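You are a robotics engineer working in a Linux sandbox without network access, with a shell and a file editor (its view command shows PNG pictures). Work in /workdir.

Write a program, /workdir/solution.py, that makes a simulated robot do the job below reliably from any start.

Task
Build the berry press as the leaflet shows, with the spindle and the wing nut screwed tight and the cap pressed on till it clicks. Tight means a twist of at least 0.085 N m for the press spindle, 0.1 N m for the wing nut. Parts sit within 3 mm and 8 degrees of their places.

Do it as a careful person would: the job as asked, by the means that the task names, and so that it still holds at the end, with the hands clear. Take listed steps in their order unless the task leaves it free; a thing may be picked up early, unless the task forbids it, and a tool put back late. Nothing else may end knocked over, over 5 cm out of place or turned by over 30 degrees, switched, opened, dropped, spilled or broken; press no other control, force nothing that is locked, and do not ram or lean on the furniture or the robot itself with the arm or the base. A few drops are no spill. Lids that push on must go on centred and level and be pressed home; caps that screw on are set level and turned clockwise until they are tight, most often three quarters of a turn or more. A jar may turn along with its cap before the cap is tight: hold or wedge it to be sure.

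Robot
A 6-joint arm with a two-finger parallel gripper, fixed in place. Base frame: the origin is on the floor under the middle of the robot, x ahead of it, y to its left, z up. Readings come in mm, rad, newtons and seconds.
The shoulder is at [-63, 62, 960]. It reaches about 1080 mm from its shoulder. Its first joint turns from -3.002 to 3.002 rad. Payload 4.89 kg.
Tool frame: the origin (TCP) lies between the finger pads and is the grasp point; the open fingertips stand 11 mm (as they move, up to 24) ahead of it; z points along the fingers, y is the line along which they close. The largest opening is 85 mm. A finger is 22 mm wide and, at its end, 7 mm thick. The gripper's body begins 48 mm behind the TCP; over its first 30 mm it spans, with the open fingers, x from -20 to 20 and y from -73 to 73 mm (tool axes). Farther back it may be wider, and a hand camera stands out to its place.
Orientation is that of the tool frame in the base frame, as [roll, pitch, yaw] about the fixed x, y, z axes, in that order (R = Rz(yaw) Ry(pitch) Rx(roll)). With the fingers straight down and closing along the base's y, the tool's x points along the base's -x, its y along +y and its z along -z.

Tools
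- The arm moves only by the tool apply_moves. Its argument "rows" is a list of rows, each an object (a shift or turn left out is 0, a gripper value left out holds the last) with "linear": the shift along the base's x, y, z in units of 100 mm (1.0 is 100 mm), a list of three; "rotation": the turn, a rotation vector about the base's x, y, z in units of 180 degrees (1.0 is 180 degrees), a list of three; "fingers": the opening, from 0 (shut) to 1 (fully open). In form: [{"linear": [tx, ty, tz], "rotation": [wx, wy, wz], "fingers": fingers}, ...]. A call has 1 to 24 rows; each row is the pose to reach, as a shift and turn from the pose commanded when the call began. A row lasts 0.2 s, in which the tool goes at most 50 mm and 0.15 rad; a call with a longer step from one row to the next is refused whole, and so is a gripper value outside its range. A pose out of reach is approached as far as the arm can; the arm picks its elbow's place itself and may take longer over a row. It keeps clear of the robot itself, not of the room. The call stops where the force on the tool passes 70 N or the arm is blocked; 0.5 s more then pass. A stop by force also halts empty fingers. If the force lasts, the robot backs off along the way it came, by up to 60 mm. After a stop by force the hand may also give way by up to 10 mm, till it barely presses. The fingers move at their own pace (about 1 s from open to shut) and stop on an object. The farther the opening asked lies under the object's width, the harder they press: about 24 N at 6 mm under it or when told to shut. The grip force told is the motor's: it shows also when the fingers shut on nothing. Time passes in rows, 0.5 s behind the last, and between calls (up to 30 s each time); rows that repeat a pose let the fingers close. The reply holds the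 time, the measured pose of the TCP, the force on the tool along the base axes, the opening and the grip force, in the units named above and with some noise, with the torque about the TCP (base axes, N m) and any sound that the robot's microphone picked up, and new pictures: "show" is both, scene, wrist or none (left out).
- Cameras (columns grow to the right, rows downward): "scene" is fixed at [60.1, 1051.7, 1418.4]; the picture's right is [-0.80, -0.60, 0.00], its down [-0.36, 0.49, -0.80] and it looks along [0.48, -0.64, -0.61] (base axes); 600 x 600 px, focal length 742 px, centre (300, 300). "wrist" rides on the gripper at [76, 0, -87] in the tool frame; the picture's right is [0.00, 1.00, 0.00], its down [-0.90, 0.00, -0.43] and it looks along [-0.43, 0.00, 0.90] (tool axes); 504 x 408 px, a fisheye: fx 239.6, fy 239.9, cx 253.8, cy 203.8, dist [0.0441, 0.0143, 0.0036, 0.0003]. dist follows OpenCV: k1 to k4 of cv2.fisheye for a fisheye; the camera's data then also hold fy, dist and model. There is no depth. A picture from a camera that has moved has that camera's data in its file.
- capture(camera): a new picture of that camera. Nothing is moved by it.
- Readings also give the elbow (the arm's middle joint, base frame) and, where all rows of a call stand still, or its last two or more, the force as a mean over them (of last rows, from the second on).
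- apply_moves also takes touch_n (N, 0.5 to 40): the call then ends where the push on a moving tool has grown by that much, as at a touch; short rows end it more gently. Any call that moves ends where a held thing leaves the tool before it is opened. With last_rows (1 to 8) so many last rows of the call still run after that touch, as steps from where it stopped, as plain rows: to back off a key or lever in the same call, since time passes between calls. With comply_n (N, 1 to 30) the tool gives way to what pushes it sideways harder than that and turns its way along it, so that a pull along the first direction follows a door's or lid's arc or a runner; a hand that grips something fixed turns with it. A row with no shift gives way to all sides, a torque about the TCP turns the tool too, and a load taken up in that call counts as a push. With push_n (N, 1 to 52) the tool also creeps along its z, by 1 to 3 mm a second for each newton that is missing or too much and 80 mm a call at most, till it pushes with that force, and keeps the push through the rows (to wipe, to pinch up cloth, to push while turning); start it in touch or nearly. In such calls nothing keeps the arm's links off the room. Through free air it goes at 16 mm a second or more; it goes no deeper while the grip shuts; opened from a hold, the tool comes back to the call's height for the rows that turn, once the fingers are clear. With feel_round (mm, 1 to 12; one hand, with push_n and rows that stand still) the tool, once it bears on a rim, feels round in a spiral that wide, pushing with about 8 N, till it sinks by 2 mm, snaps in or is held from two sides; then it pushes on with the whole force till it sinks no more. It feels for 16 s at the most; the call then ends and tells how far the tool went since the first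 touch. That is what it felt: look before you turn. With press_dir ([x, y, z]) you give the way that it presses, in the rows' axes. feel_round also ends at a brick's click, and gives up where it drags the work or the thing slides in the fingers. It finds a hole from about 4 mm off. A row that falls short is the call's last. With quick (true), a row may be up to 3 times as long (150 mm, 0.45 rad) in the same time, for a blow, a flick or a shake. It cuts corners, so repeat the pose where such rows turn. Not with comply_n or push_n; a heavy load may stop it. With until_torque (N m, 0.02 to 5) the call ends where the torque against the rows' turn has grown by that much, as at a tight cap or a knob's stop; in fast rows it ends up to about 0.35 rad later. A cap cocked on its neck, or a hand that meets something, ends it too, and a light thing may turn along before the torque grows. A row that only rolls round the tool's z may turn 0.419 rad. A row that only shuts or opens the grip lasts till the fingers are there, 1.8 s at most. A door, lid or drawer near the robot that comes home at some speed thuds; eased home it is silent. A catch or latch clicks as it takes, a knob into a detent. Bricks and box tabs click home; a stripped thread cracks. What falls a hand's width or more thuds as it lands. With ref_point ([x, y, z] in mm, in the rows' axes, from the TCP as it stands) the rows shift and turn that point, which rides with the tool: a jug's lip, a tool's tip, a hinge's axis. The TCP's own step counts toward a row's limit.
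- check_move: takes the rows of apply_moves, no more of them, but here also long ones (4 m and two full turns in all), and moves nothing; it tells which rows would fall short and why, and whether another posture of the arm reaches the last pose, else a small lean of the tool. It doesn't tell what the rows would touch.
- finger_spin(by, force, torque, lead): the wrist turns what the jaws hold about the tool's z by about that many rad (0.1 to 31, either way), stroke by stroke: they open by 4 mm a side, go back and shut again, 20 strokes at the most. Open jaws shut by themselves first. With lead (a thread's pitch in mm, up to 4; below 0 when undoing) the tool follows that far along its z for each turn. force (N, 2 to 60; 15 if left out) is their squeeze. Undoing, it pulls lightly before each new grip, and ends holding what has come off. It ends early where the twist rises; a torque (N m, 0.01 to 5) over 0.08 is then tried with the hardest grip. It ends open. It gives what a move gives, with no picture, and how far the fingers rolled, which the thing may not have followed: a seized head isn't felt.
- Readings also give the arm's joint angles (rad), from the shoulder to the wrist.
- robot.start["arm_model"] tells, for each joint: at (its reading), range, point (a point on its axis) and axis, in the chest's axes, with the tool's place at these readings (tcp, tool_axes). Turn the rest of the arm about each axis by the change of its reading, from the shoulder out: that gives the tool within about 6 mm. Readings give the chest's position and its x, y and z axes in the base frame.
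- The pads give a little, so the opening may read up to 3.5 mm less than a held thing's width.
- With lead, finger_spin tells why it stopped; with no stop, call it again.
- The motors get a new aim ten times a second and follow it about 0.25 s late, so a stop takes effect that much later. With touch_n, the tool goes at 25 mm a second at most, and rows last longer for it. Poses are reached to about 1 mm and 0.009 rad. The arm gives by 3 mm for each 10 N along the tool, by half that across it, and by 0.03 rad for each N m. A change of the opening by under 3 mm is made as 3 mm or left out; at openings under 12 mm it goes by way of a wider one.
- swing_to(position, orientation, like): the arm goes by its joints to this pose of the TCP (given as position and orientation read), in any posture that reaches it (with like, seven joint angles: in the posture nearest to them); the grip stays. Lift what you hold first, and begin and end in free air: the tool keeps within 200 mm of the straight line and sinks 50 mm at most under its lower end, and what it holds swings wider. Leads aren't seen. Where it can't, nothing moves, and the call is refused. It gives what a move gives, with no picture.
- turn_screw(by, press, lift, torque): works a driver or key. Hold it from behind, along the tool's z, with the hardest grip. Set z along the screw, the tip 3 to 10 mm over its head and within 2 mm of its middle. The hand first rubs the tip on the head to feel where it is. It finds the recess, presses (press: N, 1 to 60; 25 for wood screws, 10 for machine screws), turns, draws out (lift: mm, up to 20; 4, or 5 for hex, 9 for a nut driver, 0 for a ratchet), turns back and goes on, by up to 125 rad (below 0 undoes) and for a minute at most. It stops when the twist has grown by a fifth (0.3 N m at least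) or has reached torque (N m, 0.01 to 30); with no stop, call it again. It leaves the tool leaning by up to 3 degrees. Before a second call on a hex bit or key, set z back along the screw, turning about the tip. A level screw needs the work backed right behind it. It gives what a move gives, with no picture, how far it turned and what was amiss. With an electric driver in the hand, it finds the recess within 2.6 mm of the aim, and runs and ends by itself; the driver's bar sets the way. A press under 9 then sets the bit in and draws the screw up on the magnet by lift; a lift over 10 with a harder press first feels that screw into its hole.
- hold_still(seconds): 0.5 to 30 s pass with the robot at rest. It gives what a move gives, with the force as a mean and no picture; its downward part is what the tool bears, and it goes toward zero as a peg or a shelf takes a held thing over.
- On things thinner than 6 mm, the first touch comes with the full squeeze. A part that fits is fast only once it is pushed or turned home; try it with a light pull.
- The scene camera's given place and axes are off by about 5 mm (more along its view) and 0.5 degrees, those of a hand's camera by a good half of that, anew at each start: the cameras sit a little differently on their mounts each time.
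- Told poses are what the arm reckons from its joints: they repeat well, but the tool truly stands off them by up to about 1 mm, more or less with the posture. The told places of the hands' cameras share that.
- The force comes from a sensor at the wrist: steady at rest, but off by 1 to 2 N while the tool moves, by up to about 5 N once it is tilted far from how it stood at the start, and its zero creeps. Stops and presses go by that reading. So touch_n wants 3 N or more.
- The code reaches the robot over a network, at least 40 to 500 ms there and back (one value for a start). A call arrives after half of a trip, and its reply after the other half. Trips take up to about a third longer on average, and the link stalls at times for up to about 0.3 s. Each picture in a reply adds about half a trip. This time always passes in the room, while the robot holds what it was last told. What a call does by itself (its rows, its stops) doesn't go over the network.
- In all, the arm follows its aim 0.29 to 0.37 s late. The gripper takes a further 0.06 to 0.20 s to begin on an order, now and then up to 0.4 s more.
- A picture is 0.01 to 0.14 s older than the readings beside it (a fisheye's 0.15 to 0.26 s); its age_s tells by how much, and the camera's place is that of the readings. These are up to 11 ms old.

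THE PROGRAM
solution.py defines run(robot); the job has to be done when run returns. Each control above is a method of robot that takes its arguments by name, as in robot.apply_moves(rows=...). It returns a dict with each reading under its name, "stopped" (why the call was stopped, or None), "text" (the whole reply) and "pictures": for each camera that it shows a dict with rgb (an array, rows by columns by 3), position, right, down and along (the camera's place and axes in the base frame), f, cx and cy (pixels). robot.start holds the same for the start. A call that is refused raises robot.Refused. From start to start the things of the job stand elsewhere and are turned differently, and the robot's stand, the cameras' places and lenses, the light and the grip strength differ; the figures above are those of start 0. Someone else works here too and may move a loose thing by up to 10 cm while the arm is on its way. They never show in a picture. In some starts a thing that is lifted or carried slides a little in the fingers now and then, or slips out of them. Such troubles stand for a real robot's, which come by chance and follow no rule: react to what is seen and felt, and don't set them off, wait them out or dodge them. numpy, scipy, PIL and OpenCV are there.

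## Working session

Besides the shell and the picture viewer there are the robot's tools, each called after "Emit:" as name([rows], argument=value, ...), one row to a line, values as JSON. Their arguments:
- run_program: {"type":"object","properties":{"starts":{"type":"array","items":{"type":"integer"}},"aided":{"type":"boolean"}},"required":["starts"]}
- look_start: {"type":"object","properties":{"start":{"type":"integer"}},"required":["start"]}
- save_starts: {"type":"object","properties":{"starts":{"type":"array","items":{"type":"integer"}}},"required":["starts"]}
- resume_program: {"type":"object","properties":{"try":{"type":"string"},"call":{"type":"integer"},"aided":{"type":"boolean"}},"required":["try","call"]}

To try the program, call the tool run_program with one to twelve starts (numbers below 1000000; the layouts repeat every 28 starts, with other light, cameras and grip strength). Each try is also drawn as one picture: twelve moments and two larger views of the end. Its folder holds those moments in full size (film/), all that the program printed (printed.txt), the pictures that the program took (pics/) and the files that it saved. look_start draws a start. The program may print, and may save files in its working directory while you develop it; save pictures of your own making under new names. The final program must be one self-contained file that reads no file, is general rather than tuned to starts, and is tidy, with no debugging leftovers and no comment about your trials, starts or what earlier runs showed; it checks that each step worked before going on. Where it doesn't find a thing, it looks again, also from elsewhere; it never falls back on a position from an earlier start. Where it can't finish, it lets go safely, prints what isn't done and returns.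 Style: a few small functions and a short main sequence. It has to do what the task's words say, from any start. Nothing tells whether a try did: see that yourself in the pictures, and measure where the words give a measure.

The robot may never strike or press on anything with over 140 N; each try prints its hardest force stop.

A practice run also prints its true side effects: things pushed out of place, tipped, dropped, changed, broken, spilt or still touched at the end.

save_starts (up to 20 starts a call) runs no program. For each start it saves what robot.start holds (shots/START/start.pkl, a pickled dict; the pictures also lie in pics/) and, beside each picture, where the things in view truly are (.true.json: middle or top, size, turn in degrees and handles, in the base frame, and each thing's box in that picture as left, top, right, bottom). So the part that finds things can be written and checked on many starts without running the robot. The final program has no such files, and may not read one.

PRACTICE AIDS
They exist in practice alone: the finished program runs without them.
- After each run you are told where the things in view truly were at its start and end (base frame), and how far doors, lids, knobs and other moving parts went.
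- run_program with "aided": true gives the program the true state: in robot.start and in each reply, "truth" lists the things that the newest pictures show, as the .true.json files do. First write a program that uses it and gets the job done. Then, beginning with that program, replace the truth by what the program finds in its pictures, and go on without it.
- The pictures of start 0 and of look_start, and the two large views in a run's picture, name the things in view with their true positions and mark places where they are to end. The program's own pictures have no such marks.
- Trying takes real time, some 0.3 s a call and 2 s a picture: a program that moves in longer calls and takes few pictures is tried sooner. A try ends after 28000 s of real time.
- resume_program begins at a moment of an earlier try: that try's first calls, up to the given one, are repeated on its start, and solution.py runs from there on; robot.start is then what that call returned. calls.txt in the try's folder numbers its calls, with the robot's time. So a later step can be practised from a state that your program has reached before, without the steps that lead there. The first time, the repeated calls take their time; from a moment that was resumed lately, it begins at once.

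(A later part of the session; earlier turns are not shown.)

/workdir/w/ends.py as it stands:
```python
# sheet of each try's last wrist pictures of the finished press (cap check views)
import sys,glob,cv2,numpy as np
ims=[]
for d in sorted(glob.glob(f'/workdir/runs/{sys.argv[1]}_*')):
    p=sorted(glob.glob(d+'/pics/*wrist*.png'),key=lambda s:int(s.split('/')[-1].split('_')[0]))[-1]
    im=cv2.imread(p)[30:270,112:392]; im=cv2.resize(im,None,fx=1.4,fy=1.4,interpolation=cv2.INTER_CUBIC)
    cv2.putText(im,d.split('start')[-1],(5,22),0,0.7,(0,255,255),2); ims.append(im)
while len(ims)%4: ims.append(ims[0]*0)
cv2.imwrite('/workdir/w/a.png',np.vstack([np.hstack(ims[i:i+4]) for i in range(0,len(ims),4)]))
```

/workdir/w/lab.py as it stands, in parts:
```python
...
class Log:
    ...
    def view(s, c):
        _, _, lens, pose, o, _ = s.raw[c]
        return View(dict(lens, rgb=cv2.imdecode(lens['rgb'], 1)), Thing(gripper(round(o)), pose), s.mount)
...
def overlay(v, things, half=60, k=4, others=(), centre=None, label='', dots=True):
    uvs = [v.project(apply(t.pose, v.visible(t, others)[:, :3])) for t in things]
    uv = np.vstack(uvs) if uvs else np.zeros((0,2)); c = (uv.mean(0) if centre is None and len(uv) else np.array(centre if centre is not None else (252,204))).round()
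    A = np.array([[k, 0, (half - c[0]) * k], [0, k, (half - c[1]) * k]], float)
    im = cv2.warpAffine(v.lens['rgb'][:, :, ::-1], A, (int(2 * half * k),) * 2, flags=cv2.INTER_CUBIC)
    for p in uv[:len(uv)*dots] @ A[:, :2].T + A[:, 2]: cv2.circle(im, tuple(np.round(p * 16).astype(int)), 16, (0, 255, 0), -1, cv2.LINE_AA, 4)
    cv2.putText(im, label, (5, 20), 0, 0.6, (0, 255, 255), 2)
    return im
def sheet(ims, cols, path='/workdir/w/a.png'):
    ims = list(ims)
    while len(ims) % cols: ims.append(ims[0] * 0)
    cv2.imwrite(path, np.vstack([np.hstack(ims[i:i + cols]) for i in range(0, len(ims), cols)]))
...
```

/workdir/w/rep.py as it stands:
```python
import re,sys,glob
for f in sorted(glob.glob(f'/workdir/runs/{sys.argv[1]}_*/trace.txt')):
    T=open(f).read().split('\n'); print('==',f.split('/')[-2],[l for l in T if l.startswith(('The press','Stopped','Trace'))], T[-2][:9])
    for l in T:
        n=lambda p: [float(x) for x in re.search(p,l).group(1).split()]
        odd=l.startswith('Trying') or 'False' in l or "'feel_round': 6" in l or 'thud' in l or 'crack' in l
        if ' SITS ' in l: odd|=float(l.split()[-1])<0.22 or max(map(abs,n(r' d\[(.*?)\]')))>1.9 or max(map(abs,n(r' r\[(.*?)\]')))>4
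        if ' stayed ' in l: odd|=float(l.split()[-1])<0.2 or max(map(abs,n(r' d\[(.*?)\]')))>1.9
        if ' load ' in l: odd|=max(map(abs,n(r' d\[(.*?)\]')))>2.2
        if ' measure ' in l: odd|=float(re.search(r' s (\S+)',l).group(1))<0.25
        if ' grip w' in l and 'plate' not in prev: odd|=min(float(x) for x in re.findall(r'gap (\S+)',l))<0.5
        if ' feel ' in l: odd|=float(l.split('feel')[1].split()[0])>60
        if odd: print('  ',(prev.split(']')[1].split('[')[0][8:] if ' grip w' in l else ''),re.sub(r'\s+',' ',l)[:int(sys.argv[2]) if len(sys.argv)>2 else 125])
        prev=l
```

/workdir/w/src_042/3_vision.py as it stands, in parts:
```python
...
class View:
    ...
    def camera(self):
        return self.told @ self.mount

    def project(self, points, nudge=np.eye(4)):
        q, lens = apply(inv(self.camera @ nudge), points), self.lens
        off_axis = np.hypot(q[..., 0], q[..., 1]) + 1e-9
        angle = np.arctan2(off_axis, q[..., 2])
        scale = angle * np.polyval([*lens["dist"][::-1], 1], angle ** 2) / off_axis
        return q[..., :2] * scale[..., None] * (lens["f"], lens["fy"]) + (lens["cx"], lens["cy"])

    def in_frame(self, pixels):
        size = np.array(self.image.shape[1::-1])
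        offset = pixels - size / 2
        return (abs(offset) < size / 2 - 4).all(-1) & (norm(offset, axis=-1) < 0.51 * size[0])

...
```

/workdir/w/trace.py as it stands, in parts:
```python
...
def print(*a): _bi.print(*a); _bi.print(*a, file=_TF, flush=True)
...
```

```bash
cd /workdir; python3 w/rep.py 042 2>&1 | cut -c1-190 | head -90
```

```text
== 042_start193 ['The press is built.'] [1067.4 c
== 042_start194 ['The press is built.'] [1189.8 c
    [1087.1 c471] stayed cap True d[-0.5 -2.8 0. ] r[ 0. -0. -0.] s 0.53
== 042_start195 ['The press is built.'] [1136.5 c
== 042_start196 ['The press is built.'] [1114.5 c
== 042_start197 ['The press is built.'] [1059.8 c
== 042_start198 ['The press is built.'] [1288.9 c
    [ 636.9 c264] SITS hoop True d[-2.2 0.4 0.2] r[-0.1 -0.4 -0.2] s 0.54
== 042_start199 ['The press is built.'] [1140.7 c
    [1076.9 c464] measure False cap [439.1 133.7 746.5] yaw -0.0 tilt 1.0 s 0.00 d[ 6.3 -2.5 11.9] r[179.7 -0. 1.4] [0.0, -0.0]
== 042_start200 ['The press is built.'] [1069.7 c
    [ 691.4 c273] SITS spindle True d[-0.7 0. -2.7] r[-0.4 -0.2 -0. ] s 0.36
== 042_start201 ['The press is built.'] [1156.8 c
== 042_start202 ['The press is built.'] [1134.8 c
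== 042_start203 ['Stopped: the stave could not be fitted. Not done: stave, stave, hoop, spindle, plate, block, block, washer, wing nut, cap.'] [2281.2 c
    [ 226.0 c85] call apply_moves {} stopped: stopped in row 7: the held thing left the tool; the commanded pose is now the measu
    Trying again: the stave slipped out of the fingers.
    [ 303.3 c117] call apply_moves {} stopped: stopped in row 10: the held thing left the tool; the commanded pose is now the mea
    Trying again: the stave slipped out of the fingers.
    True stave  [ 366.5 c144] grip w 9 yaw -4 lean 30 gap -1.6 | yaw 9 lean 23 gap 10.0 | cost 26 1 1280
   w 9  yaw -4 lean 30 gap -1.6 | yaw 9 lean 23 gap 10.0 | cost 26 1 1280 [ 366.5 c144] grip w 9 yaw -5 lean 32 gap -1.6 | yaw 0 lean 26 gap 10.0 | cost 29 1 1269
    Trying again: the fingers missed the stave.
    [ 390.9 c154] measure False stave [420.3 676.5 750. ] yaw 116.2 tilt 0.0 s 0.04 d[-22.8 -11.1 -0.1] r[-0.3 -0.2 -0.9] [0.04, 
    [ 424.8 c166] measure False stave [325.4 523.1 761.6] yaw 178.5 tilt 90.1 s 0.20 d[-0.4 -4. 88.4] r[-178.1 2.4 -0.1] [0.16, 0
    True stave  [ 526.5 c209] grip w 9 yaw 4 lean 29 gap -1.3 | yaw 9 lean 23 gap 4.3 | cost 26 1 1120
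    [ 655.4 c262] measure False stave [373.8 622.1 753.9] yaw 90.8 tilt 19.1 s 0.18 d[1.6 0.4 4.1] r[ -0.1 -19.1 0.5] [0.29, 0.09
    [ 689.5 c274] measure False stave [295.9 502.4 741.6] yaw -61.3 tilt 93.0 s 0.14 d[10.4 5. 11.9] r[ 1.8 12.9 28.5] [0.25, 0.0
    [ 696.7 c278] measure False stave [319. 540. 779.3] yaw 175.6 tilt 90.3 s 0.16 d[ 2.3 -18.2 87.5] r[-179.5 6.8 0.2] [0.15, 0.
    [ 703.8 c282] measure False stave [377.4 688.3 746.7] yaw 88.4 tilt 2.9 s 0.14 d[-0.1 -3.6 -3.3] r[-2.9 0.1 0.2] [0.16, 0.11]
    [ 766.3 c308] measure False stave [321. 289.2 740.4] yaw 73.9 tilt 90.7 s 0.28 d[ 1.1 -0.2 -7. ] r[ -2.8 13.8 -26.1] [0.39, 0
    [ 773.5 c312] measure False stave [307.9 429.9 757.6] yaw 160.4 tilt 90.3 s 0.23 d[ 0.1 -5.6 5.3] r[ 12.3 3.5 -29.3] [0.12, 0
    [ 781.7 c316] measure False stave [374.3 755.3 749.9] yaw 89.5 tilt 0.0 s 0.14 d[-0.3 0.2 -0.1] r[ 0. 0. -0.3] [-0.02, 0.01]
    [ 848.5 c344] measure False stave [335.5 274.3 737.9] yaw 176.5 tilt 88.3 s 0.33 d[-9.8 9.5 64.4] r[-177.3 -4.9 -1.2] [0.28, 
    [ 855.5 c348] measure False stave [321. 428.7 740.6] yaw -71.6 tilt 90.4 s 0.32 d[4.2 1.9 3. ] r[ 1.7 4.8 18.2] [0.25, 0.37]
    Trying again: the stave was not found.
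    [ 907.9 c370] measure False stave [322. 578.3 781.3] yaw 159.6 tilt 89.9 s 0.28 d[ -0.5 -20.5 74.5] r[-177.7 -18.9 0. ] [0.3,
    [ 915.3 c374] measure False stave [374.4 755.3 749.9] yaw 89.5 tilt 0.0 s 0.15 d[ 0.1 0.2 -0.1] r[ 0. 0. -0.1] [0.01, 0.05]
    [ 921.9 c378] measure False stave [326. 765.3 758.5] yaw -178.5 tilt 90.4 s 0.22 d[ -2. 5.7 -15.3] r[8.2 0.7 8. ] [0.19, 0.23
    [ 984.2 c404] measure False stave [302.7 435.4 782.7] yaw -175.7 tilt 88.7 s 0.17 d[ 9.3 19.3 17.3] r[11.3 1.6 -6.1] [0.2, 0.
    [ 991.1 c408] measure False stave [291.8 256.4 741.9] yaw 89.0 tilt 80.8 s 0.11 d[-0.4 6.5 -7.2] r[ -2.5 -1.3 -11.6] [0.03, 0
    [1059.6 c436] measure False stave [320.8 433.8 741. ] yaw -71.4 tilt 90.3 s 0.31 d[ 3. 1.9 -7. ] r[ 1.9 4.7 18.4] [0.33, 0.27
    Trying again: the stave was not found.
    [1108.4 c458] measure False stave [374.6 755.1 750. ] yaw 89.7 tilt 0.0 s 0.17 d[ 0.1 0.3 -0.1] r[ 0. 0. -0.4] [0.04, 0.03]
    [1115.7 c462] measure False stave [320.9 571.1 739.8] yaw 73.1 tilt 89.7 s 0.14 d[ 6.6 3.1 80.8] r[-174.6 -43.4 -0.7] [0.05, 
    [1122.7 c466] measure False stave [327.5 673.8 781.2] yaw -177.4 tilt 90.5 s 0.20 d[ 3.5 -5.1 84.8] r[-179.7 1.7 0.5] [0.29, 
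    [1183.6 c492] measure False stave [328.7 304.8 775.6] yaw 177.9 tilt 107.2 s 0.20 d[ 8.3 18.1 49.5] r[167.7 -2.9 -8.7] [0.15,
    [1192.0 c496] measure False stave [322.1 585.6 780.7] yaw 159.2 tilt 90.2 s 0.28 d[ -4.9 -18.8 91. ] r[-174.7 -8.3 -5.1] [0.2
    [1199.6 c500] measure False stave [312.8 415.2 769.6] yaw -177.2 tilt 114.4 s 0.20 d[ 6.3 -11.8 16.3] r[-15.4 -2.6 3.3] [0.02
    [1264.7 c528] measure False stave [320. 591.8 761. ] yaw 157.9 tilt 89.7 s 0.23 d[-2.3 5. 9.3] r[7.2 3.8 7.5] [0.29, 0.17]
    [1272.5 c532] measure False stave [433.9 800.4 750. ] yaw 89.4 tilt 0.0 s 0.16 d[0.1 0.3 0. ] r[ 0. 0. -1.3] [0.04, 0.04]
    Trying again: the stave was not found.
    [1322.5 c554] measure False stave [374.3 755.3 749.9] yaw 89.8 tilt 0.0 s 0.13 d[ 0.3 0.5 -0.1] r[0. 0. 0.1] [0.02, -0.03]
    [1329.3 c558] measure False stave [285.3 660.7 748.5] yaw -174.4 tilt 89.6 s 0.20 d[ 0.4 -5.6 -5.5] r[1.3 0.5 7.7] [0.26, 0.1
    [1336.1 c562] measure False stave [326.4 694.6 756.3] yaw -179.5 tilt 89.7 s 0.18 d[ 0.4 3.8 -11.5] r[-2.2 -0.5 -1.3] [0.12, 
    [1398.3 c588] measure False stave [326.2 323.1 780.5] yaw -143.5 tilt 107.3 s 0.13 d[12.6 18.3 69.5] r[158.2 -56.8 -5.4] [0.0
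    [1405.8 c592] measure False stave [312.6 495.2 773.4] yaw -177.3 tilt 113.1 s 0.17 d[-1.5 -0.6 4. ] r[-5. -4.6 11. ] [0.33, 0
    [1412.6 c596] measure False stave [321. 427.1 740.3] yaw -72.2 tilt 90.4 s 0.33 d[4.7 2.5 4.8] r[ 1.3 4.9 17.6] [0.36, 0.28]
    Trying again: the stave was not found.
    [1523.5 c642] measure False stave [373.6 759.2 740.4] yaw 90.1 tilt 17.0 s 0.15 d[ 4. 1. -9.6] r[ 1. -17. -0.2] [0.11, 0.21]
    [1531.0 c646] measure False stave [319.7 569.4 743.5] yaw 76.5 tilt 91.8 s 0.12 d[ 3. 1.6 80.1] r[-175.4 -37.2 -4.1] [0.02, 0
    [1538.0 c650] measure False stave [285.2 652.2 748.1] yaw -174.7 tilt 89.1 s 0.20 d[ 0.6 8.3 84.4] r[178.9 -10.8 0.6] [0.26, 
    [1598.6 c676] measure False stave [374.4 755.3 749.9] yaw 89.7 tilt 0.0 s 0.16 d[-0.2 -0. -0.1] r[ 0. 0. -0.1] [-0.01, 0.03]
    Trying again: the stave was not found.
    [1706.9 c722] measure False stave [374.3 755.1 749.9] yaw 89.5 tilt 0.0 s 0.15 d[-0.2 0.4 -0.1] r[ 0. 0. -0.4] [0.04, 0.01]
    [1713.7 c726] measure False stave [285.2 648.6 748.6] yaw -175.4 tilt 88.9 s 0.20 d[ 0.3 6.1 77.5] r[179.7 -9.7 0.7] [0.26, 0
    [1720.3 c730] measure False stave [277.8 623.1 769.7] yaw -176.2 tilt 90.9 s 0.21 d[ 6.5 18. 6.1] r[5.8 1.3 3.9] [0.11, 0.3]
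    [1783.6 c756] measure False stave [300.6 342.1 747.9] yaw 156.2 tilt 90.1 s 0.22 d[ 5.2 -0.7 12.8] r[ -0.6 -0.1 -33.8] [0.32,
    [1790.4 c760] measure False stave [320.1 436.3 742.1] yaw -86.7 tilt 89.7 s 0.21 d[-42.6 0.6 45.4] r[-171. 20.4 -43.5] [0.31,
    [1798.6 c764] measure False stave [375. 757.3 750.8] yaw 90.0 tilt 18.4 s 0.16 d[ 1.8 -0.7 0.8] r[ 0.9 -18.4 0.1] [0.28, 0.07
    [1864.8 c792] measure False stave [321. 427.5 739.7] yaw -72.8 tilt 90.3 s 0.33 d[5.2 2. 4.3] r[ 1.7 4.8 17. ] [0.36, 0.28]
    Trying again: the stave was not found.
    [1916.4 c814] measure False stave [320.8 609.9 740.1] yaw 73.4 tilt 90.8 s 0.28 d[ 7.4 3.8 43.8] r[-174.6 -42.4 -2. ] [0.31, 
    [1923.6 c818] measure False stave [285.1 656.3 749. ] yaw -174.6 tilt 89.6 s 0.21 d[ 0.7 -5.8 -11.5] r[1.1 0.3 7.5] [0.25, 0.
    [1930.5 c822] measure False stave [373. 758.8 742.1] yaw 89.7 tilt 16.9 s 0.15 d[ 3.8 1.9 -7.9] r[ 1.8 -16.8 0. ] [0.1, 0.21]
    [1993.2 c848] measure False stave [317.3 253. 758.8] yaw 29.7 tilt 104.5 s 0.12 d[-7. -6.3 71.6] r[137.3 92.8 35. ] [0.04, 0.
    [2000.7 c852] measure False stave [320.9 438.9 756.8] yaw 153.8 tilt 90.5 s 0.21 d[-12.9 -5.8 14. ] r[ 7.8 2.6 -36. ] [0.11, 
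    [2007.5 c856] measure False stave [315.1 390.5 709. ] yaw -2.1 tilt 89.8 s 0.19 d[ 8. 1.5 57.5] r[-101.8 -132.9 16. ] [0.11, 
    Trying again: the stave was not found.
    [2117.6 c902] measure False stave [374.4 755.1 749.9] yaw 89.8 tilt 0.0 s 0.16 d[ 0.1 0.5 -0.1] r[ 0. 0. -0.5] [0.05, -0.02]
    [2124.5 c906] measure False stave [326. 765.4 756.7] yaw -177.7 tilt 89.4 s 0.21 d[ 0.4 -3.5 -10.2] r[-8.9 -0.3 1.2] [0.19, 0
    [2131.5 c910] measure False stave [285.3 651.7 747.8] yaw -174.9 tilt 89.4 s 0.20 d[ 0.5 -6. -15.5] r[0.3 0.3 7.2] [0.14, 0.2
    [2193.2 c936] measure False stave [323.2 367.3 687.2] yaw 63.7 tilt 89.9 s 0.18 d[18.6 11.5 86.6] r[-171.1 -52.3 5.3] [0.21, 
    [2201.6 c940] measure False stave [373.5 762.5 739.8] yaw 90.3 tilt 19.6 s 0.14 d[ 7.1 0.8 -10.2] r[ 3. -19.4 0.3] [0.2, 0.1]
    [2208.6 c944] measure False stave [374.8 667.3 751.5] yaw 89.3 tilt 18.8 s 0.13 d[ 2.8 -0.3 1.5] r[ 0.1 -18.8 -1.9] [0.06, 0.
    [2274.2 c972] measure False stave [320.9 428. 741.1] yaw -71.8 tilt 90.8 s 0.34 d[ 3.4 1.7 -0.3] r[ 1.9 5.3 17.9] [0.38, 0.26
    Trying again: the stave was not found.
== 042_start204 ['The press is built.'] [1100.9 c
```

View /workdir/runs/042_start203/film.png

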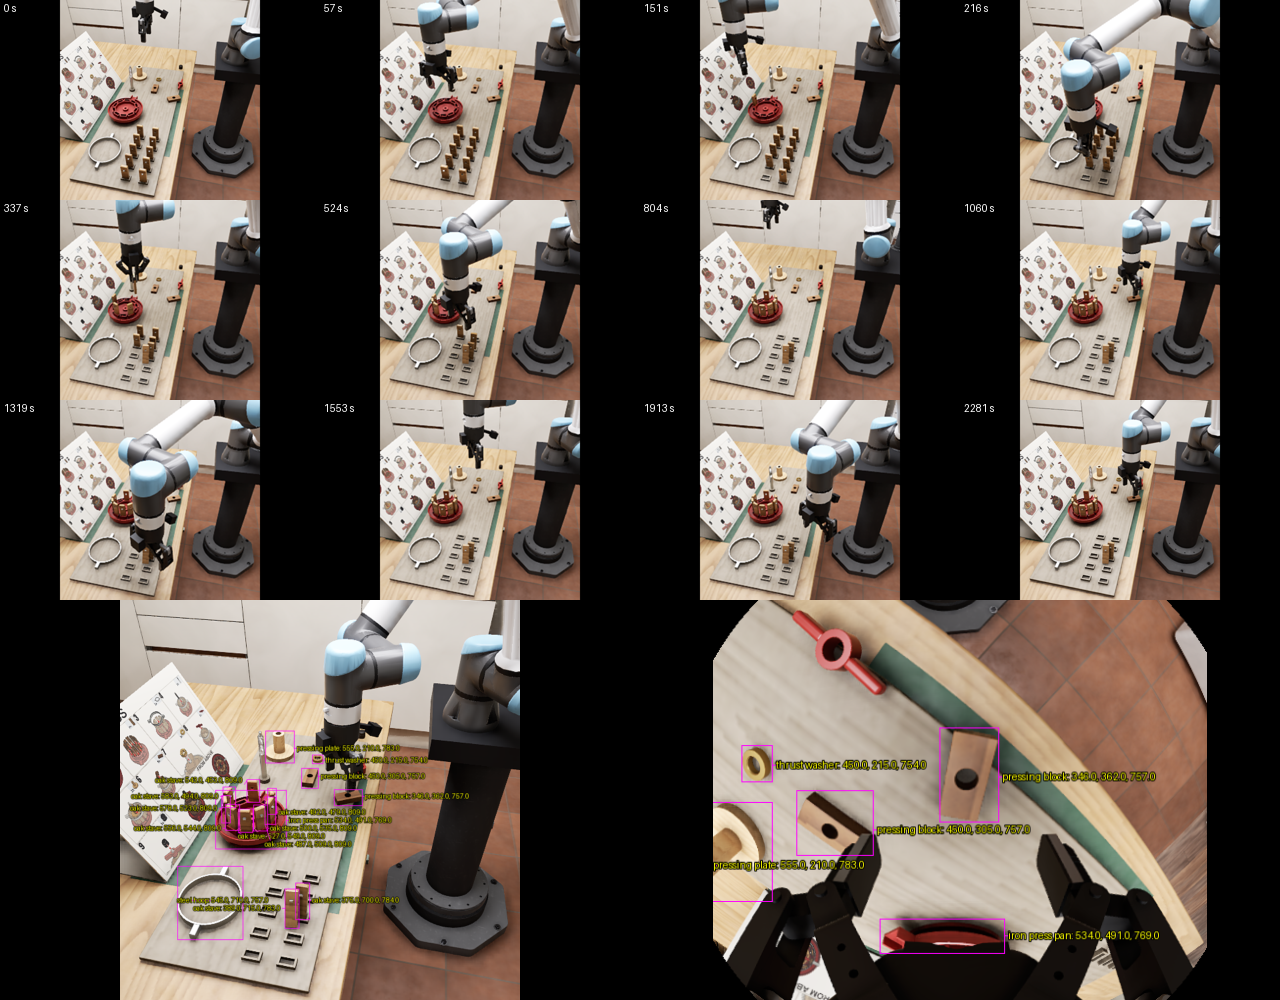

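```bash
cd /workdir && grep -v "measure False" runs/042_start203/trace.txt | cut -c1-200 | sed -n 14,110p
```

```text
[ 122.5 c41]   feel 0.6  [0.4 0.3] F [0.2, 0.3, -0.1] o 23.1
[ 134.8 c46]   stayed pan True d[ 0.1 -0.5  0. ] r[0. 0. 0.] s 0.59
[ 139.4 c48]   feel 16.8 touch [-0.2 -0.1] F [-0.8, 1.4, -0.3] o 8.9
[ 142.2 c49]    call apply_moves {'push_n': 10, 'press_dir': [0, 0, -1]} stopped: None heard: None [581.7, 489.3, 855.0] F [-1.9, -0.1, 9.4] T [-0.24, 0.1, 0.03] o 8.9 []
[ 154.4 c55]   SITS stave True d[ 0.4  0.3 -0.2] r[-0.3 -0.4 -0.9] s 0.41
[ 162.1 c59] measure True stave [374.2 800.5 750. ] yaw 89.0 tilt 0.0 s 0.30 d[ 0.1 -0.2  0. ] r[ 0.   0.  -0.3] [0.19, 0.31]
[ 162.1 c59]   grip w 9  yaw -1 lean 0 gap 10.0 | yaw -27 lean 0 gap 10.0 | cost 0 1 0
[ 167.7 c61]   stayed stave True d[ 0.2 -0.3  0. ] r[0.  0.  1.5] s 0.33
[ 171.3 c62]   feel 0.1  [ 0.1 -0.5] F [-0.6, 1.0, -0.1] o 23.1
[ 183.3 c67]   stayed pan True d[-0.1 -0.   0. ] r[0.  0.  0.1] s 0.46
[ 191.8 c69]   feel 3.2 touch [ 0.  -0.2] F [-0.2, 0.8, 0.0] o 8.9
[ 203.1 c75]   SITS stave True d[-0.   0.3 -0.3] r[-0.1  0.4  0.2] s 0.40
[ 210.1 c79] measure True stave [434.1 755.6 749.9] yaw 89.3 tilt 0.0 s 0.31 d[0.1 0.  0. ] r[ 0.   0.  -0.1] [0.3, 0.3]
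[ 210.1 c79]   grip w 9  yaw -1 lean 0 gap 10.0 | yaw 45 lean 0 gap 10.0 | cost 0 1 0
[ 215.6 c81]   stayed stave True d[0.1 0.1 0. ] r[0.  0.  0.6] s 0.35
[ 219.3 c82]   feel 0.4  [0.4 0.4] F [-0.3, 1.1, -0.4] o 22.8
[ 226.0 c85]    call apply_moves {} stopped: stopped in row 7: the held thing left the tool; the commanded pose is now the measured one heard: thud [435.5, 749.2, 939.2] F [-0.2, 1.0, -0.9] T [-0.14, 
Trying again: the stave slipped out of the fingers.
[ 237.3 c91] measure True stave [434.2 755.2 749.9] yaw 89.2 tilt 0.0 s 0.34 d[ 6.   0.8 -0. ] r[-0.   0.  -1.6] [0.23, 0.36]
[ 237.3 c91]   grip w 9  yaw 179 lean 0 gap 10.0 | yaw 45 lean 0 gap 10.0 | cost 0 2 0
[ 244.8 c93]   stayed stave True d[-0.5  0.6  0. ] r[ 0.  0. -0.] s 0.27
[ 248.4 c94]   feel 0.1  [ 1.  -0.1] F [-0.6, 0.5, -0.5] o 22.8
[ 260.7 c99]   stayed pan True d[-0.1 -0.1  0. ] r[0.  0.  0.2] s 0.45
[ 269.0 c101]   feel 5.4 touch [0.2 0.4] F [0.1, 0.3, 0.6] o 8.9
[ 279.2 c107]   SITS stave True d[0.  0.1 0.3] r[-0.3  0.6 -0.6] s 0.33
[ 286.5 c111] measure True stave [374.  755.6 750. ] yaw 90.3 tilt 0.0 s 0.29 d[0.1 0.  0.1] r[ 0.   0.  -0.1] [0.22, 0.34]
[ 286.5 c111]   grip w 9  yaw 0 lean 0 gap 10.0 | yaw 117 lean 0 gap 10.0 | cost 0 1 0
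[ 291.9 c113]   stayed stave True d[ 0.4 -0.   0. ] r[ 0.  0. -0.] s 0.29
[ 295.6 c114]   feel -0.1  [ 0.1 -0. ] F [0.0, 0.8, 0.2] o 23.8
[ 303.3 c117]    call apply_moves {} stopped: stopped in row 10: the held thing left the tool; the commanded pose is now the measured one heard: thud [400.3, 692.2, 939.9] F [0.0, 1.2, -0.5] T [-0.18,
Trying again: the stave slipped out of the fingers.
[ 313.9 c123] measure True stave [434.1 710.7 749.9] yaw 89.9 tilt 0.0 s 0.33 d[ 0.  -0.1 -0.1] r[0.  0.  0.5] [0.35, 0.28]
[ 313.9 c123]   grip w 9  yaw -0 lean 0 gap 8.9 | yaw 117 lean 0 gap 10.0 | cost 0 1 1
[ 319.8 c125]   stayed stave True d[0. 0. 0.] r[0.  0.  0.6] s 0.40
[ 323.4 c126]   feel -0.2  [0.7 0.1] F [-0.4, 1.2, -0.4] o 23.8
[ 336.1 c131]   stayed pan True d[-0.1 -0.2  0. ] r[0.  0.  0.3] s 0.45
[ 343.8 c133]   feel 17.6 touch [-0.1 -0.2] F [-0.1, 0.7, -0.3] o 8.9
[ 346.6 c134]    call apply_moves {'push_n': 10, 'press_dir': [0, 0, -1]} stopped: None heard: None [491.7, 479.9, 853.4] F [-1.8, -0.6, 9.9] T [-0.15, 0.0, 0.02] o 8.9 []
[ 359.0 c140]   SITS stave True d[ 0.2 -0.5  0.1] r[ 0.1 -0.  -0. ] s 0.43
[ 366.5 c144] measure True stave [374.5 711.6 750.9] yaw 89.5 tilt 18.8 s 0.45 d[ 1.  -0.5  1.2] r[ -0.4 -18.8  -0.7] [0.51, 0.38]
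[ 366.5 c144]   grip w 9  yaw -4 lean 30 gap -1.6 | yaw 9 lean 23 gap 10.0 | cost 26 1 1280
[ 366.5 c144]   grip w 9  yaw -5 lean 32 gap -1.6 | yaw 0 lean 26 gap 10.0 | cost 29 1 1269
[ 375.3 c146]   stayed stave True d[-0.3 -0.5  0.1] r[-0.3  0.  -0.7] s 0.42
[ 378.1 c147]   feel 13.6 touch [-6.  -4.1] F [0.4, 1.3, 0.4] o 22.4
Trying again: the fingers missed the stave.
[ 431.8 c170] measure True stave [374.1 620.8 749.9] yaw 90.1 tilt 0.0 s 0.43 d[-24.4   0.8   0.1] r[ 0.   0.  -1.2] [0.39, 0.43]
[ 431.8 c170]   grip w 22  yaw 90 lean 0 gap 6.9 | yaw 99 lean 0 gap 10.0 | cost 5 1 5
[ 437.0 c172]   stayed stave True d[-0.2  0.4  0. ] r[ 0.   0.  -0.1] s 0.37
[ 440.9 c173]   feel -0.6  [ 0.3 -0.5] F [-0.4, 1.3, 0.0] o 35.6
[ 451.2 c177]   stayed pan True d[ 0.2 -0.3  0. ] r[0.  0.  0.1] s 0.42
[ 459.6 c179]   feel 3.2 touch [0.7 0.3] F [-0.2, 1.2, 0.0] o 22.1
[ 470.9 c185]   SITS stave True d[0.6 0.3 0.2] r[-0.1 -0.1 -0.7] s 0.43
[ 477.9 c189] measure True stave [434.2 665.7 749.8] yaw 90.1 tilt 0.0 s 0.31 d[ 0.  -0.1  0.1] r[0.  0.  0.3] [0.27, 0.37]
[ 477.9 c189]   grip w 9  yaw 0 lean 0 gap 10.0 | yaw 117 lean 0 gap 5.9 | cost 0 1 0
[ 483.3 c191]   stayed stave True d[-0.1  0.1  0. ] r[ 0.  0. -0.] s 0.39
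[ 487.1 c192]   feel 0.3  [0.2 0.2] F [0.0, 0.8, -0.1] o 23.8
[ 498.9 c197]   stayed pan True d[ 0.4 -0.1  0. ] r[0. 0. 0.] s 0.43
[ 507.4 c199]   feel 2.9 touch [ 0.7 -0.4] F [0.1, 1.0, 0.4] o 8.9
[ 519.3 c205]   SITS stave True d[ 0.1  0.3 -0.3] r[-0.1  0.1  0.2] s 0.38
[ 526.5 c209] measure True stave [374.7 667.4 749.9] yaw 90.0 tilt 18.9 s 0.48 d[ 2.1 -0.6  0.1] r[ -0.2 -18.9  -0. ] [0.45, 0.48]
[ 526.5 c209]   grip w 9  yaw 4 lean 29 gap -1.3 | yaw 9 lean 23 gap 4.3 | cost 26 1 1120
[ 526.5 c209]   grip w 22  yaw 90 lean 19 gap 6.7 | yaw 89 lean 0 gap 10.0 | cost 134 1 5
[ 532.9 c211]   stayed stave True d[ 0.9  0.7 -0.3] r[ 0.  -0.   0.1] s 0.47
[ 536.6 c212]   feel -0.3  [0.2 0.2] F [-0.7, 1.4, -1.6] o 35.6
[ 548.9 c216]   feel 1.7  [ 0. -0.] F [-0.3, 0.9, 2.6] o 22.1
[ 559.5 c222] measure True stave [433.6 710.2 749.9] yaw 89.0 tilt 0.0 s 0.30 d[-0.5  0.9  0.8] r[ 0.3  0.2 -0.4] [0.38, 0.25]
[ 559.5 c222]   grip w 9  yaw 179 lean 0 gap 10.0 | yaw 9 lean 0 gap 5.9 | cost 0 2 0
[ 566.9 c224]   stayed stave True d[-0.2  0.4  0. ] r[ 0.   0.  -0.4] s 0.35
[ 570.7 c225]   feel -0.3  [0.3 0.1] F [0.2, 0.5, -0.5] o 23.8
[ 583.2 c230]   stayed pan True d[-0.2  0.1  0. ] r[0.  0.  0.2] s 0.41
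[ 591.6 c232]   feel 3.3 touch [0.4 0.2] F [0.8, 0.5, 0.9] o 8.9
[ 602.3 c238]   SITS stave True d[ 0.7  0.2 -0.2] r[-0.1  0.2 -0.5] s 0.39
[ 609.1 c242] measure True stave [434.2 620.8 749.8] yaw 89.9 tilt 0.0 s 0.34 d[ 0.3 -0.1 -0. ] r[0.  0.  0.6] [0.33, 0.41]
[ 609.1 c242]   grip w 9  yaw -0 lean 0 gap 10.0 | yaw 81 lean 0 gap 5.9 | cost 0 1 0
[ 614.5 c244]   stayed stave True d[-0.4 -0.1  0. ] r[0.  0.  0.1] s 0.39
[ 618.3 c245]   feel -0.3  [-0.  -0.1] F [0.1, 1.2, -0.5] o 23.1
[ 627.4 c249]   stayed pan True d[-0.3 -0.1  0. ] r[0.  0.  0.3] s 0.42
[ 635.2 c251]   feel 17.0 touch [ 0. -0.] F [0.1, 1.1, -0.9] o 8.9
[ 637.9 c252]    call apply_moves {'push_n': 10, 'press_dir': [0, 0, -1]} stopped: None heard: None [486.7, 509.0, 853.5] F [-2.1, -0.5, 8.6] T [-0.24, 0.01, 0.04] o 8.9 []
[ 648.8 c258]   SITS stave True d[ 0.1  0.3 -0.3] r[ 0.7  0.1 -0.2] s 0.56
Trying again: the stave was not found.
[ 866.3 c354] measure True pan [533.8 501.7 749.8] yaw -8.4 tilt 0.0 s 0.40 d[-0.3  0.   0. ] r[0.  0.  0.3] [0.4, 0.4]
[ 875.5 c358] measure True hoop [544.1 710.8 749.7] yaw 90.5 tilt 0.0 s 0.55 d[ 0.6 -0.2 -0.2] r[0.  0.  0.3] [0.54, 0.56]
Trying again: the stave was not found.
[1070.3 c442] measure True pan [534.1 501.7 749.8] yaw -8.5 tilt 0.0 s 0.40 d[ 0.3  0.1 -0. ] r[ 0.   0.  -0.1] [0.4, 0.4]
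[1079.0 c446] measure True hoop [544.1 710.6 749.7] yaw 91.0 tilt 0.0 s 0.58 d[-0.1  0.   0. ] r[0.  0.  0.5] [0.61, 0.54]
Trying again: the stave was not found.
[1283.2 c538] measure True pan [533.9 501.9 749.9] yaw -8.5 tilt 0.0 s 0.41 d[-0.2  0.1  0.1] r[0. 0. 0.] [0.41, 0.42]
[1292.1 c542] measure True hoop [544.1 710.6 749.8] yaw 90.8 tilt 0.0 s 0.58 d[-0.  -0.1  0. ] r[ 0.   0.  -0.3] [0.6, 0.55]
Trying again: the stave was not found.
[1482.6 c626] measure True pan [534.  501.7 749.9] yaw -8.5 tilt 0.0 s 0.41 d[ 0.1 -0.1 -0. ] r[0. 0. 0.] [0.4, 0.42]
[1491.6 c630] measure True hoop [543.9 710.7 749.6] yaw 91.1 tilt 0.0 s 0.57 d[ 0.1  0.2 -0.1] r[0.  0.  0.4] [0.61, 0.52]
Trying again: the stave was not found.
[1667.5 c706] measure True pan [533.7 501.8 750. ] yaw -8.5 tilt 0.0 s 0.41 d[-0.3 -0.   0.1] r[ 0.  0. -0.] [0.42, 0.41]
[1676.7 c710] measure True hoop [544.1 710.8 749.8] yaw 90.9 tilt 0.0 s 0.58 d[ 0.1 -0.2  0.1] r[ 0.   0.  -0.2] [0.61, 0.54]
Trying again: the stave was not found.
[1875.7 c798] measure True pan [534.  501.8 749.9] yaw -8.4 tilt 0.0 s 0.40 d[ 0.3  0.1 -0.1] r[0. 0. 0.] [0.4, 0.4]
```

```bash
cd /workdir && grep -n "measure" runs/042_start203/trace.txt | cut -c1-200 | sed -n 1,40p; python3 w/ends.py 042; python3 w/t82.py 042 | cut -c1-150
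```

```text
11:[ 113.3 c38] measure True stave [434.  800.7 749.9] yaw 89.6 tilt 0.0 s 0.33 d[0.6 0.1 0. ] r[0.  0.  1.8] [0.28, 0.37]
19:[ 162.1 c59] measure True stave [374.2 800.5 750. ] yaw 89.0 tilt 0.0 s 0.30 d[ 0.1 -0.2  0. ] r[ 0.   0.  -0.3] [0.19, 0.31]
26:[ 210.1 c79] measure True stave [434.1 755.6 749.9] yaw 89.3 tilt 0.0 s 0.31 d[0.1 0.  0. ] r[ 0.   0.  -0.1] [0.3, 0.3]
30:[ 226.0 c85]    call apply_moves {} stopped: stopped in row 7: the held thing left the tool; the commanded pose is now the measured one heard: thud [435.5, 749.2, 939.2] F [-0.2, 1.0, -0.9] T [-0.1
32:[ 237.3 c91] measure True stave [434.2 755.2 749.9] yaw 89.2 tilt 0.0 s 0.34 d[ 6.   0.8 -0. ] r[-0.   0.  -1.6] [0.23, 0.36]
39:[ 286.5 c111] measure True stave [374.  755.6 750. ] yaw 90.3 tilt 0.0 s 0.29 d[0.1 0.  0.1] r[ 0.   0.  -0.1] [0.22, 0.34]
43:[ 303.3 c117]    call apply_moves {} stopped: stopped in row 10: the held thing left the tool; the commanded pose is now the measured one heard: thud [400.3, 692.2, 939.9] F [0.0, 1.2, -0.5] T [-0.
45:[ 313.9 c123] measure True stave [434.1 710.7 749.9] yaw 89.9 tilt 0.0 s 0.33 d[ 0.  -0.1 -0.1] r[0.  0.  0.5] [0.35, 0.28]
53:[ 366.5 c144] measure True stave [374.5 711.6 750.9] yaw 89.5 tilt 18.8 s 0.45 d[ 1.  -0.5  1.2] r[ -0.4 -18.8  -0.7] [0.51, 0.38]
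59:[ 390.9 c154] measure False stave [420.3 676.5 750. ] yaw 116.2 tilt 0.0 s 0.04 d[-22.8 -11.1  -0.1] r[-0.3 -0.2 -0.9] [0.04, 0.04]
60:[ 424.8 c166] measure False stave [325.4 523.1 761.6] yaw 178.5 tilt 90.1 s 0.20 d[-0.4 -4.  88.4] r[-178.1    2.4   -0.1] [0.16, 0.23]
61:[ 431.8 c170] measure True stave [374.1 620.8 749.9] yaw 90.1 tilt 0.0 s 0.43 d[-24.4   0.8   0.1] r[ 0.   0.  -1.2] [0.39, 0.43]
68:[ 477.9 c189] measure True stave [434.2 665.7 749.8] yaw 90.1 tilt 0.0 s 0.31 d[ 0.  -0.1  0.1] r[0.  0.  0.3] [0.27, 0.37]
75:[ 526.5 c209] measure True stave [374.7 667.4 749.9] yaw 90.0 tilt 18.9 s 0.48 d[ 2.1 -0.6  0.1] r[ -0.2 -18.9  -0. ] [0.45, 0.48]
81:[ 559.5 c222] measure True stave [433.6 710.2 749.9] yaw 89.0 tilt 0.0 s 0.30 d[-0.5  0.9  0.8] r[ 0.3  0.2 -0.4] [0.38, 0.25]
88:[ 609.1 c242] measure True stave [434.2 620.8 749.8] yaw 89.9 tilt 0.0 s 0.34 d[ 0.3 -0.1 -0. ] r[0.  0.  0.6] [0.33, 0.41]
96:[ 655.4 c262] measure False stave [373.8 622.1 753.9] yaw 90.8 tilt 19.1 s 0.18 d[1.6 0.4 4.1] r[ -0.1 -19.1   0.5] [0.29, 0.09]
97:[ 689.5 c274] measure False stave [295.9 502.4 741.6] yaw -61.3 tilt 93.0 s 0.14 d[10.4  5.  11.9] r[ 1.8 12.9 28.5] [0.25, 0.03]
98:[ 696.7 c278] measure False stave [319.  540.  779.3] yaw 175.6 tilt 90.3 s 0.16 d[  2.3 -18.2  87.5] r[-179.5    6.8    0.2] [0.15, 0.17]
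99:[ 703.8 c282] measure False stave [377.4 688.3 746.7] yaw 88.4 tilt 2.9 s 0.14 d[-0.1 -3.6 -3.3] r[-2.9  0.1  0.2] [0.16, 0.11]
100:[ 766.3 c308] measure False stave [321.  289.2 740.4] yaw 73.9 tilt 90.7 s 0.28 d[ 1.1 -0.2 -7. ] r[ -2.8  13.8 -26.1] [0.39, 0.16]
101:[ 773.5 c312] measure False stave [307.9 429.9 757.6] yaw 160.4 tilt 90.3 s 0.23 d[ 0.1 -5.6  5.3] r[ 12.3   3.5 -29.3] [0.12, 0.34]
102:[ 781.7 c316] measure False stave [374.3 755.3 749.9] yaw 89.5 tilt 0.0 s 0.14 d[-0.3  0.2 -0.1] r[ 0.   0.  -0.3] [-0.02, 0.01]
103:[ 848.5 c344] measure False stave [335.5 274.3 737.9] yaw 176.5 tilt 88.3 s 0.33 d[-9.8  9.5 64.4] r[-177.3   -4.9   -1.2] [0.28, 0.35]
104:[ 855.5 c348] measure False stave [321.  428.7 740.6] yaw -71.6 tilt 90.4 s 0.32 d[4.2 1.9 3. ] r[ 1.7  4.8 18.2] [0.25, 0.37]
106:[ 866.3 c354] measure True pan [533.8 501.7 749.8] yaw -8.4 tilt 0.0 s 0.40 d[-0.3  0.   0. ] r[0.  0.  0.3] [0.4, 0.4]
107:[ 875.5 c358] measure True hoop [544.1 710.8 749.7] yaw 90.5 tilt 0.0 s 0.55 d[ 0.6 -0.2 -0.2] r[0.  0.  0.3] [0.54, 0.56]
108:[ 907.9 c370] measure False stave [322.  578.3 781.3] yaw 159.6 tilt 89.9 s 0.28 d[ -0.5 -20.5  74.5] r[-177.7  -18.9    0. ] [0.3, 0.25]
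109:[ 915.3 c374] measure False stave [374.4 755.3 749.9] yaw 89.5 tilt 0.0 s 0.15 d[ 0.1  0.2 -0.1] r[ 0.   0.  -0.1] [0.01, 0.05]
110:[ 921.9 c378] measure False stave [326.  765.3 758.5] yaw -178.5 tilt 90.4 s 0.22 d[ -2.    5.7 -15.3] r[8.2 0.7 8. ] [0.19, 0.23]
111:[ 984.2 c404] measure False stave [302.7 435.4 782.7] yaw -175.7 tilt 88.7 s 0.17 d[ 9.3 19.3 17.3] r[11.3  1.6 -6.1] [0.2, 0.13]
112:[ 991.1 c408] measure False stave [291.8 256.4 741.9] yaw 89.0 tilt 80.8 s 0.11 d[-0.4  6.5 -7.2] r[ -2.5  -1.3 -11.6] [0.03, 0.2]
113:[1059.6 c436] measure False stave [320.8 433.8 741. ] yaw -71.4 tilt 90.3 s 0.31 d[ 3.   1.9 -7. ] r[ 1.9  4.7 18.4] [0.33, 0.27]
115:[1070.3 c442] measure True pan [534.1 501.7 749.8] yaw -8.5 tilt 0.0 s 0.40 d[ 0.3  0.1 -0. ] r[ 0.   0.  -0.1] [0.4, 0.4]
116:[1079.0 c446] measure True hoop [544.1 710.6 749.7] yaw 91.0 tilt 0.0 s 0.58 d[-0.1  0.   0. ] r[0.  0.  0.5] [0.61, 0.54]
117:[1108.4 c458] measure False stave [374.6 755.1 750. ] yaw 89.7 tilt 0.0 s 0.17 d[ 0.1  0.3 -0.1] r[ 0.   0.  -0.4] [0.04, 0.03]
118:[1115.7 c462] measure False stave [320.9 571.1 739.8] yaw 73.1 tilt 89.7 s 0.14 d[ 6.6  3.1 80.8] r[-174.6  -43.4   -0.7] [0.05, 0.23]
119:[1122.7 c466] measure False stave [327.5 673.8 781.2] yaw -177.4 tilt 90.5 s 0.20 d[ 3.5 -5.1 84.8] r[-179.7    1.7    0.5] [0.29, 0.1]
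120:[1183.6 c492] measure False stave [328.7 304.8 775.6] yaw 177.9 tilt 107.2 s 0.20 d[ 8.3 18.1 49.5] r[167.7  -2.9  -8.7] [0.15, 0.25]
121:[1192.0 c496] measure False stave [322.1 585.6 780.7] yaw 159.2 tilt 90.2 s 0.28 d[ -4.9 -18.8  91. ] r[-174.7   -8.3   -5.1] [0.23, 0.32]
042_start203 slip pan [ 1.5  8.1  7.8 26.  34.2  4.5 31.5  3.1] holder [ 3.1 15.9 10.8  5.8  9.4  8.3 20.1  7.1  6.7  5.4]
[ 1.53  2.4   3.06  9.02 18.46] [2.96 3.1  3.94 6.44 9.28] 118
```

View /workdir/w/a.png

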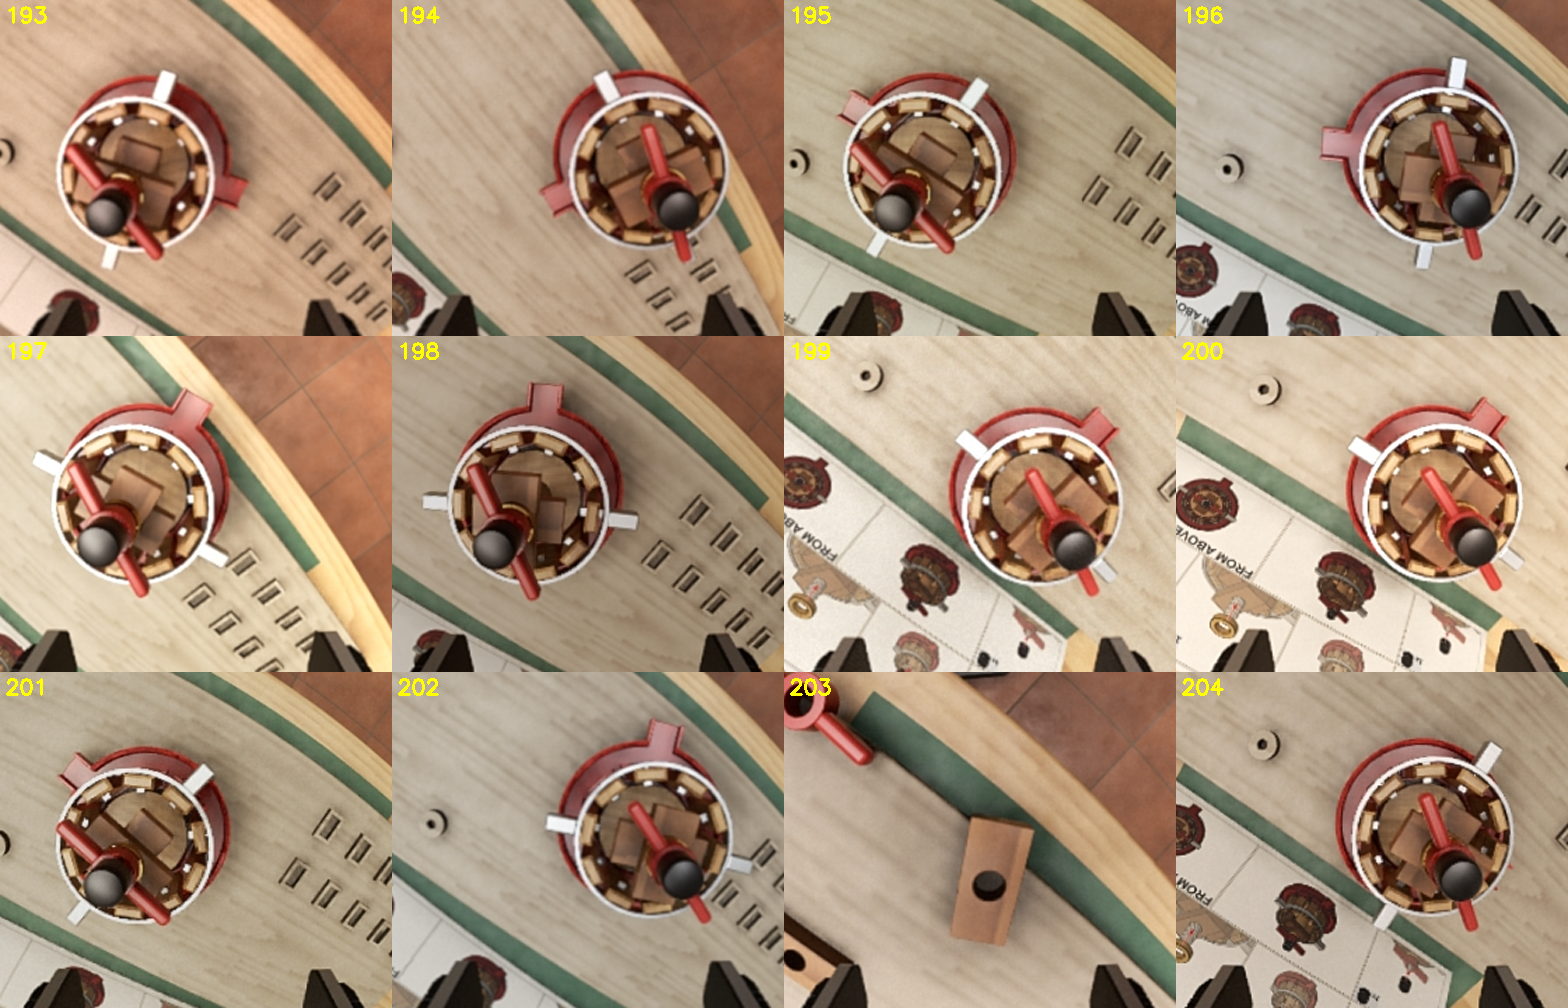

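```bash
cd /workdir/w && cat > t111.py <<'E'
from lab import *
L=Log('042_start203'); ims=[]
P=np.array([380,705,785.])
for c in L.ids:
    if c in (143,144,146) or 262<c<320 or 358<c<375:
        v=L.view(c); p=v.project(P)
        if v.in_frame(p) and p[1]<260 and norm(v.camera[:3,3]-P)<380: ims.append(overlay(v,[],half=50,k=3.2,centre=p,label=f'{c} {norm(v.camera[:3,3]-P):.0f}'))
sheet(ims[:20],5); print(len(ims))
E
python3 t111.py
```

```text
20
```

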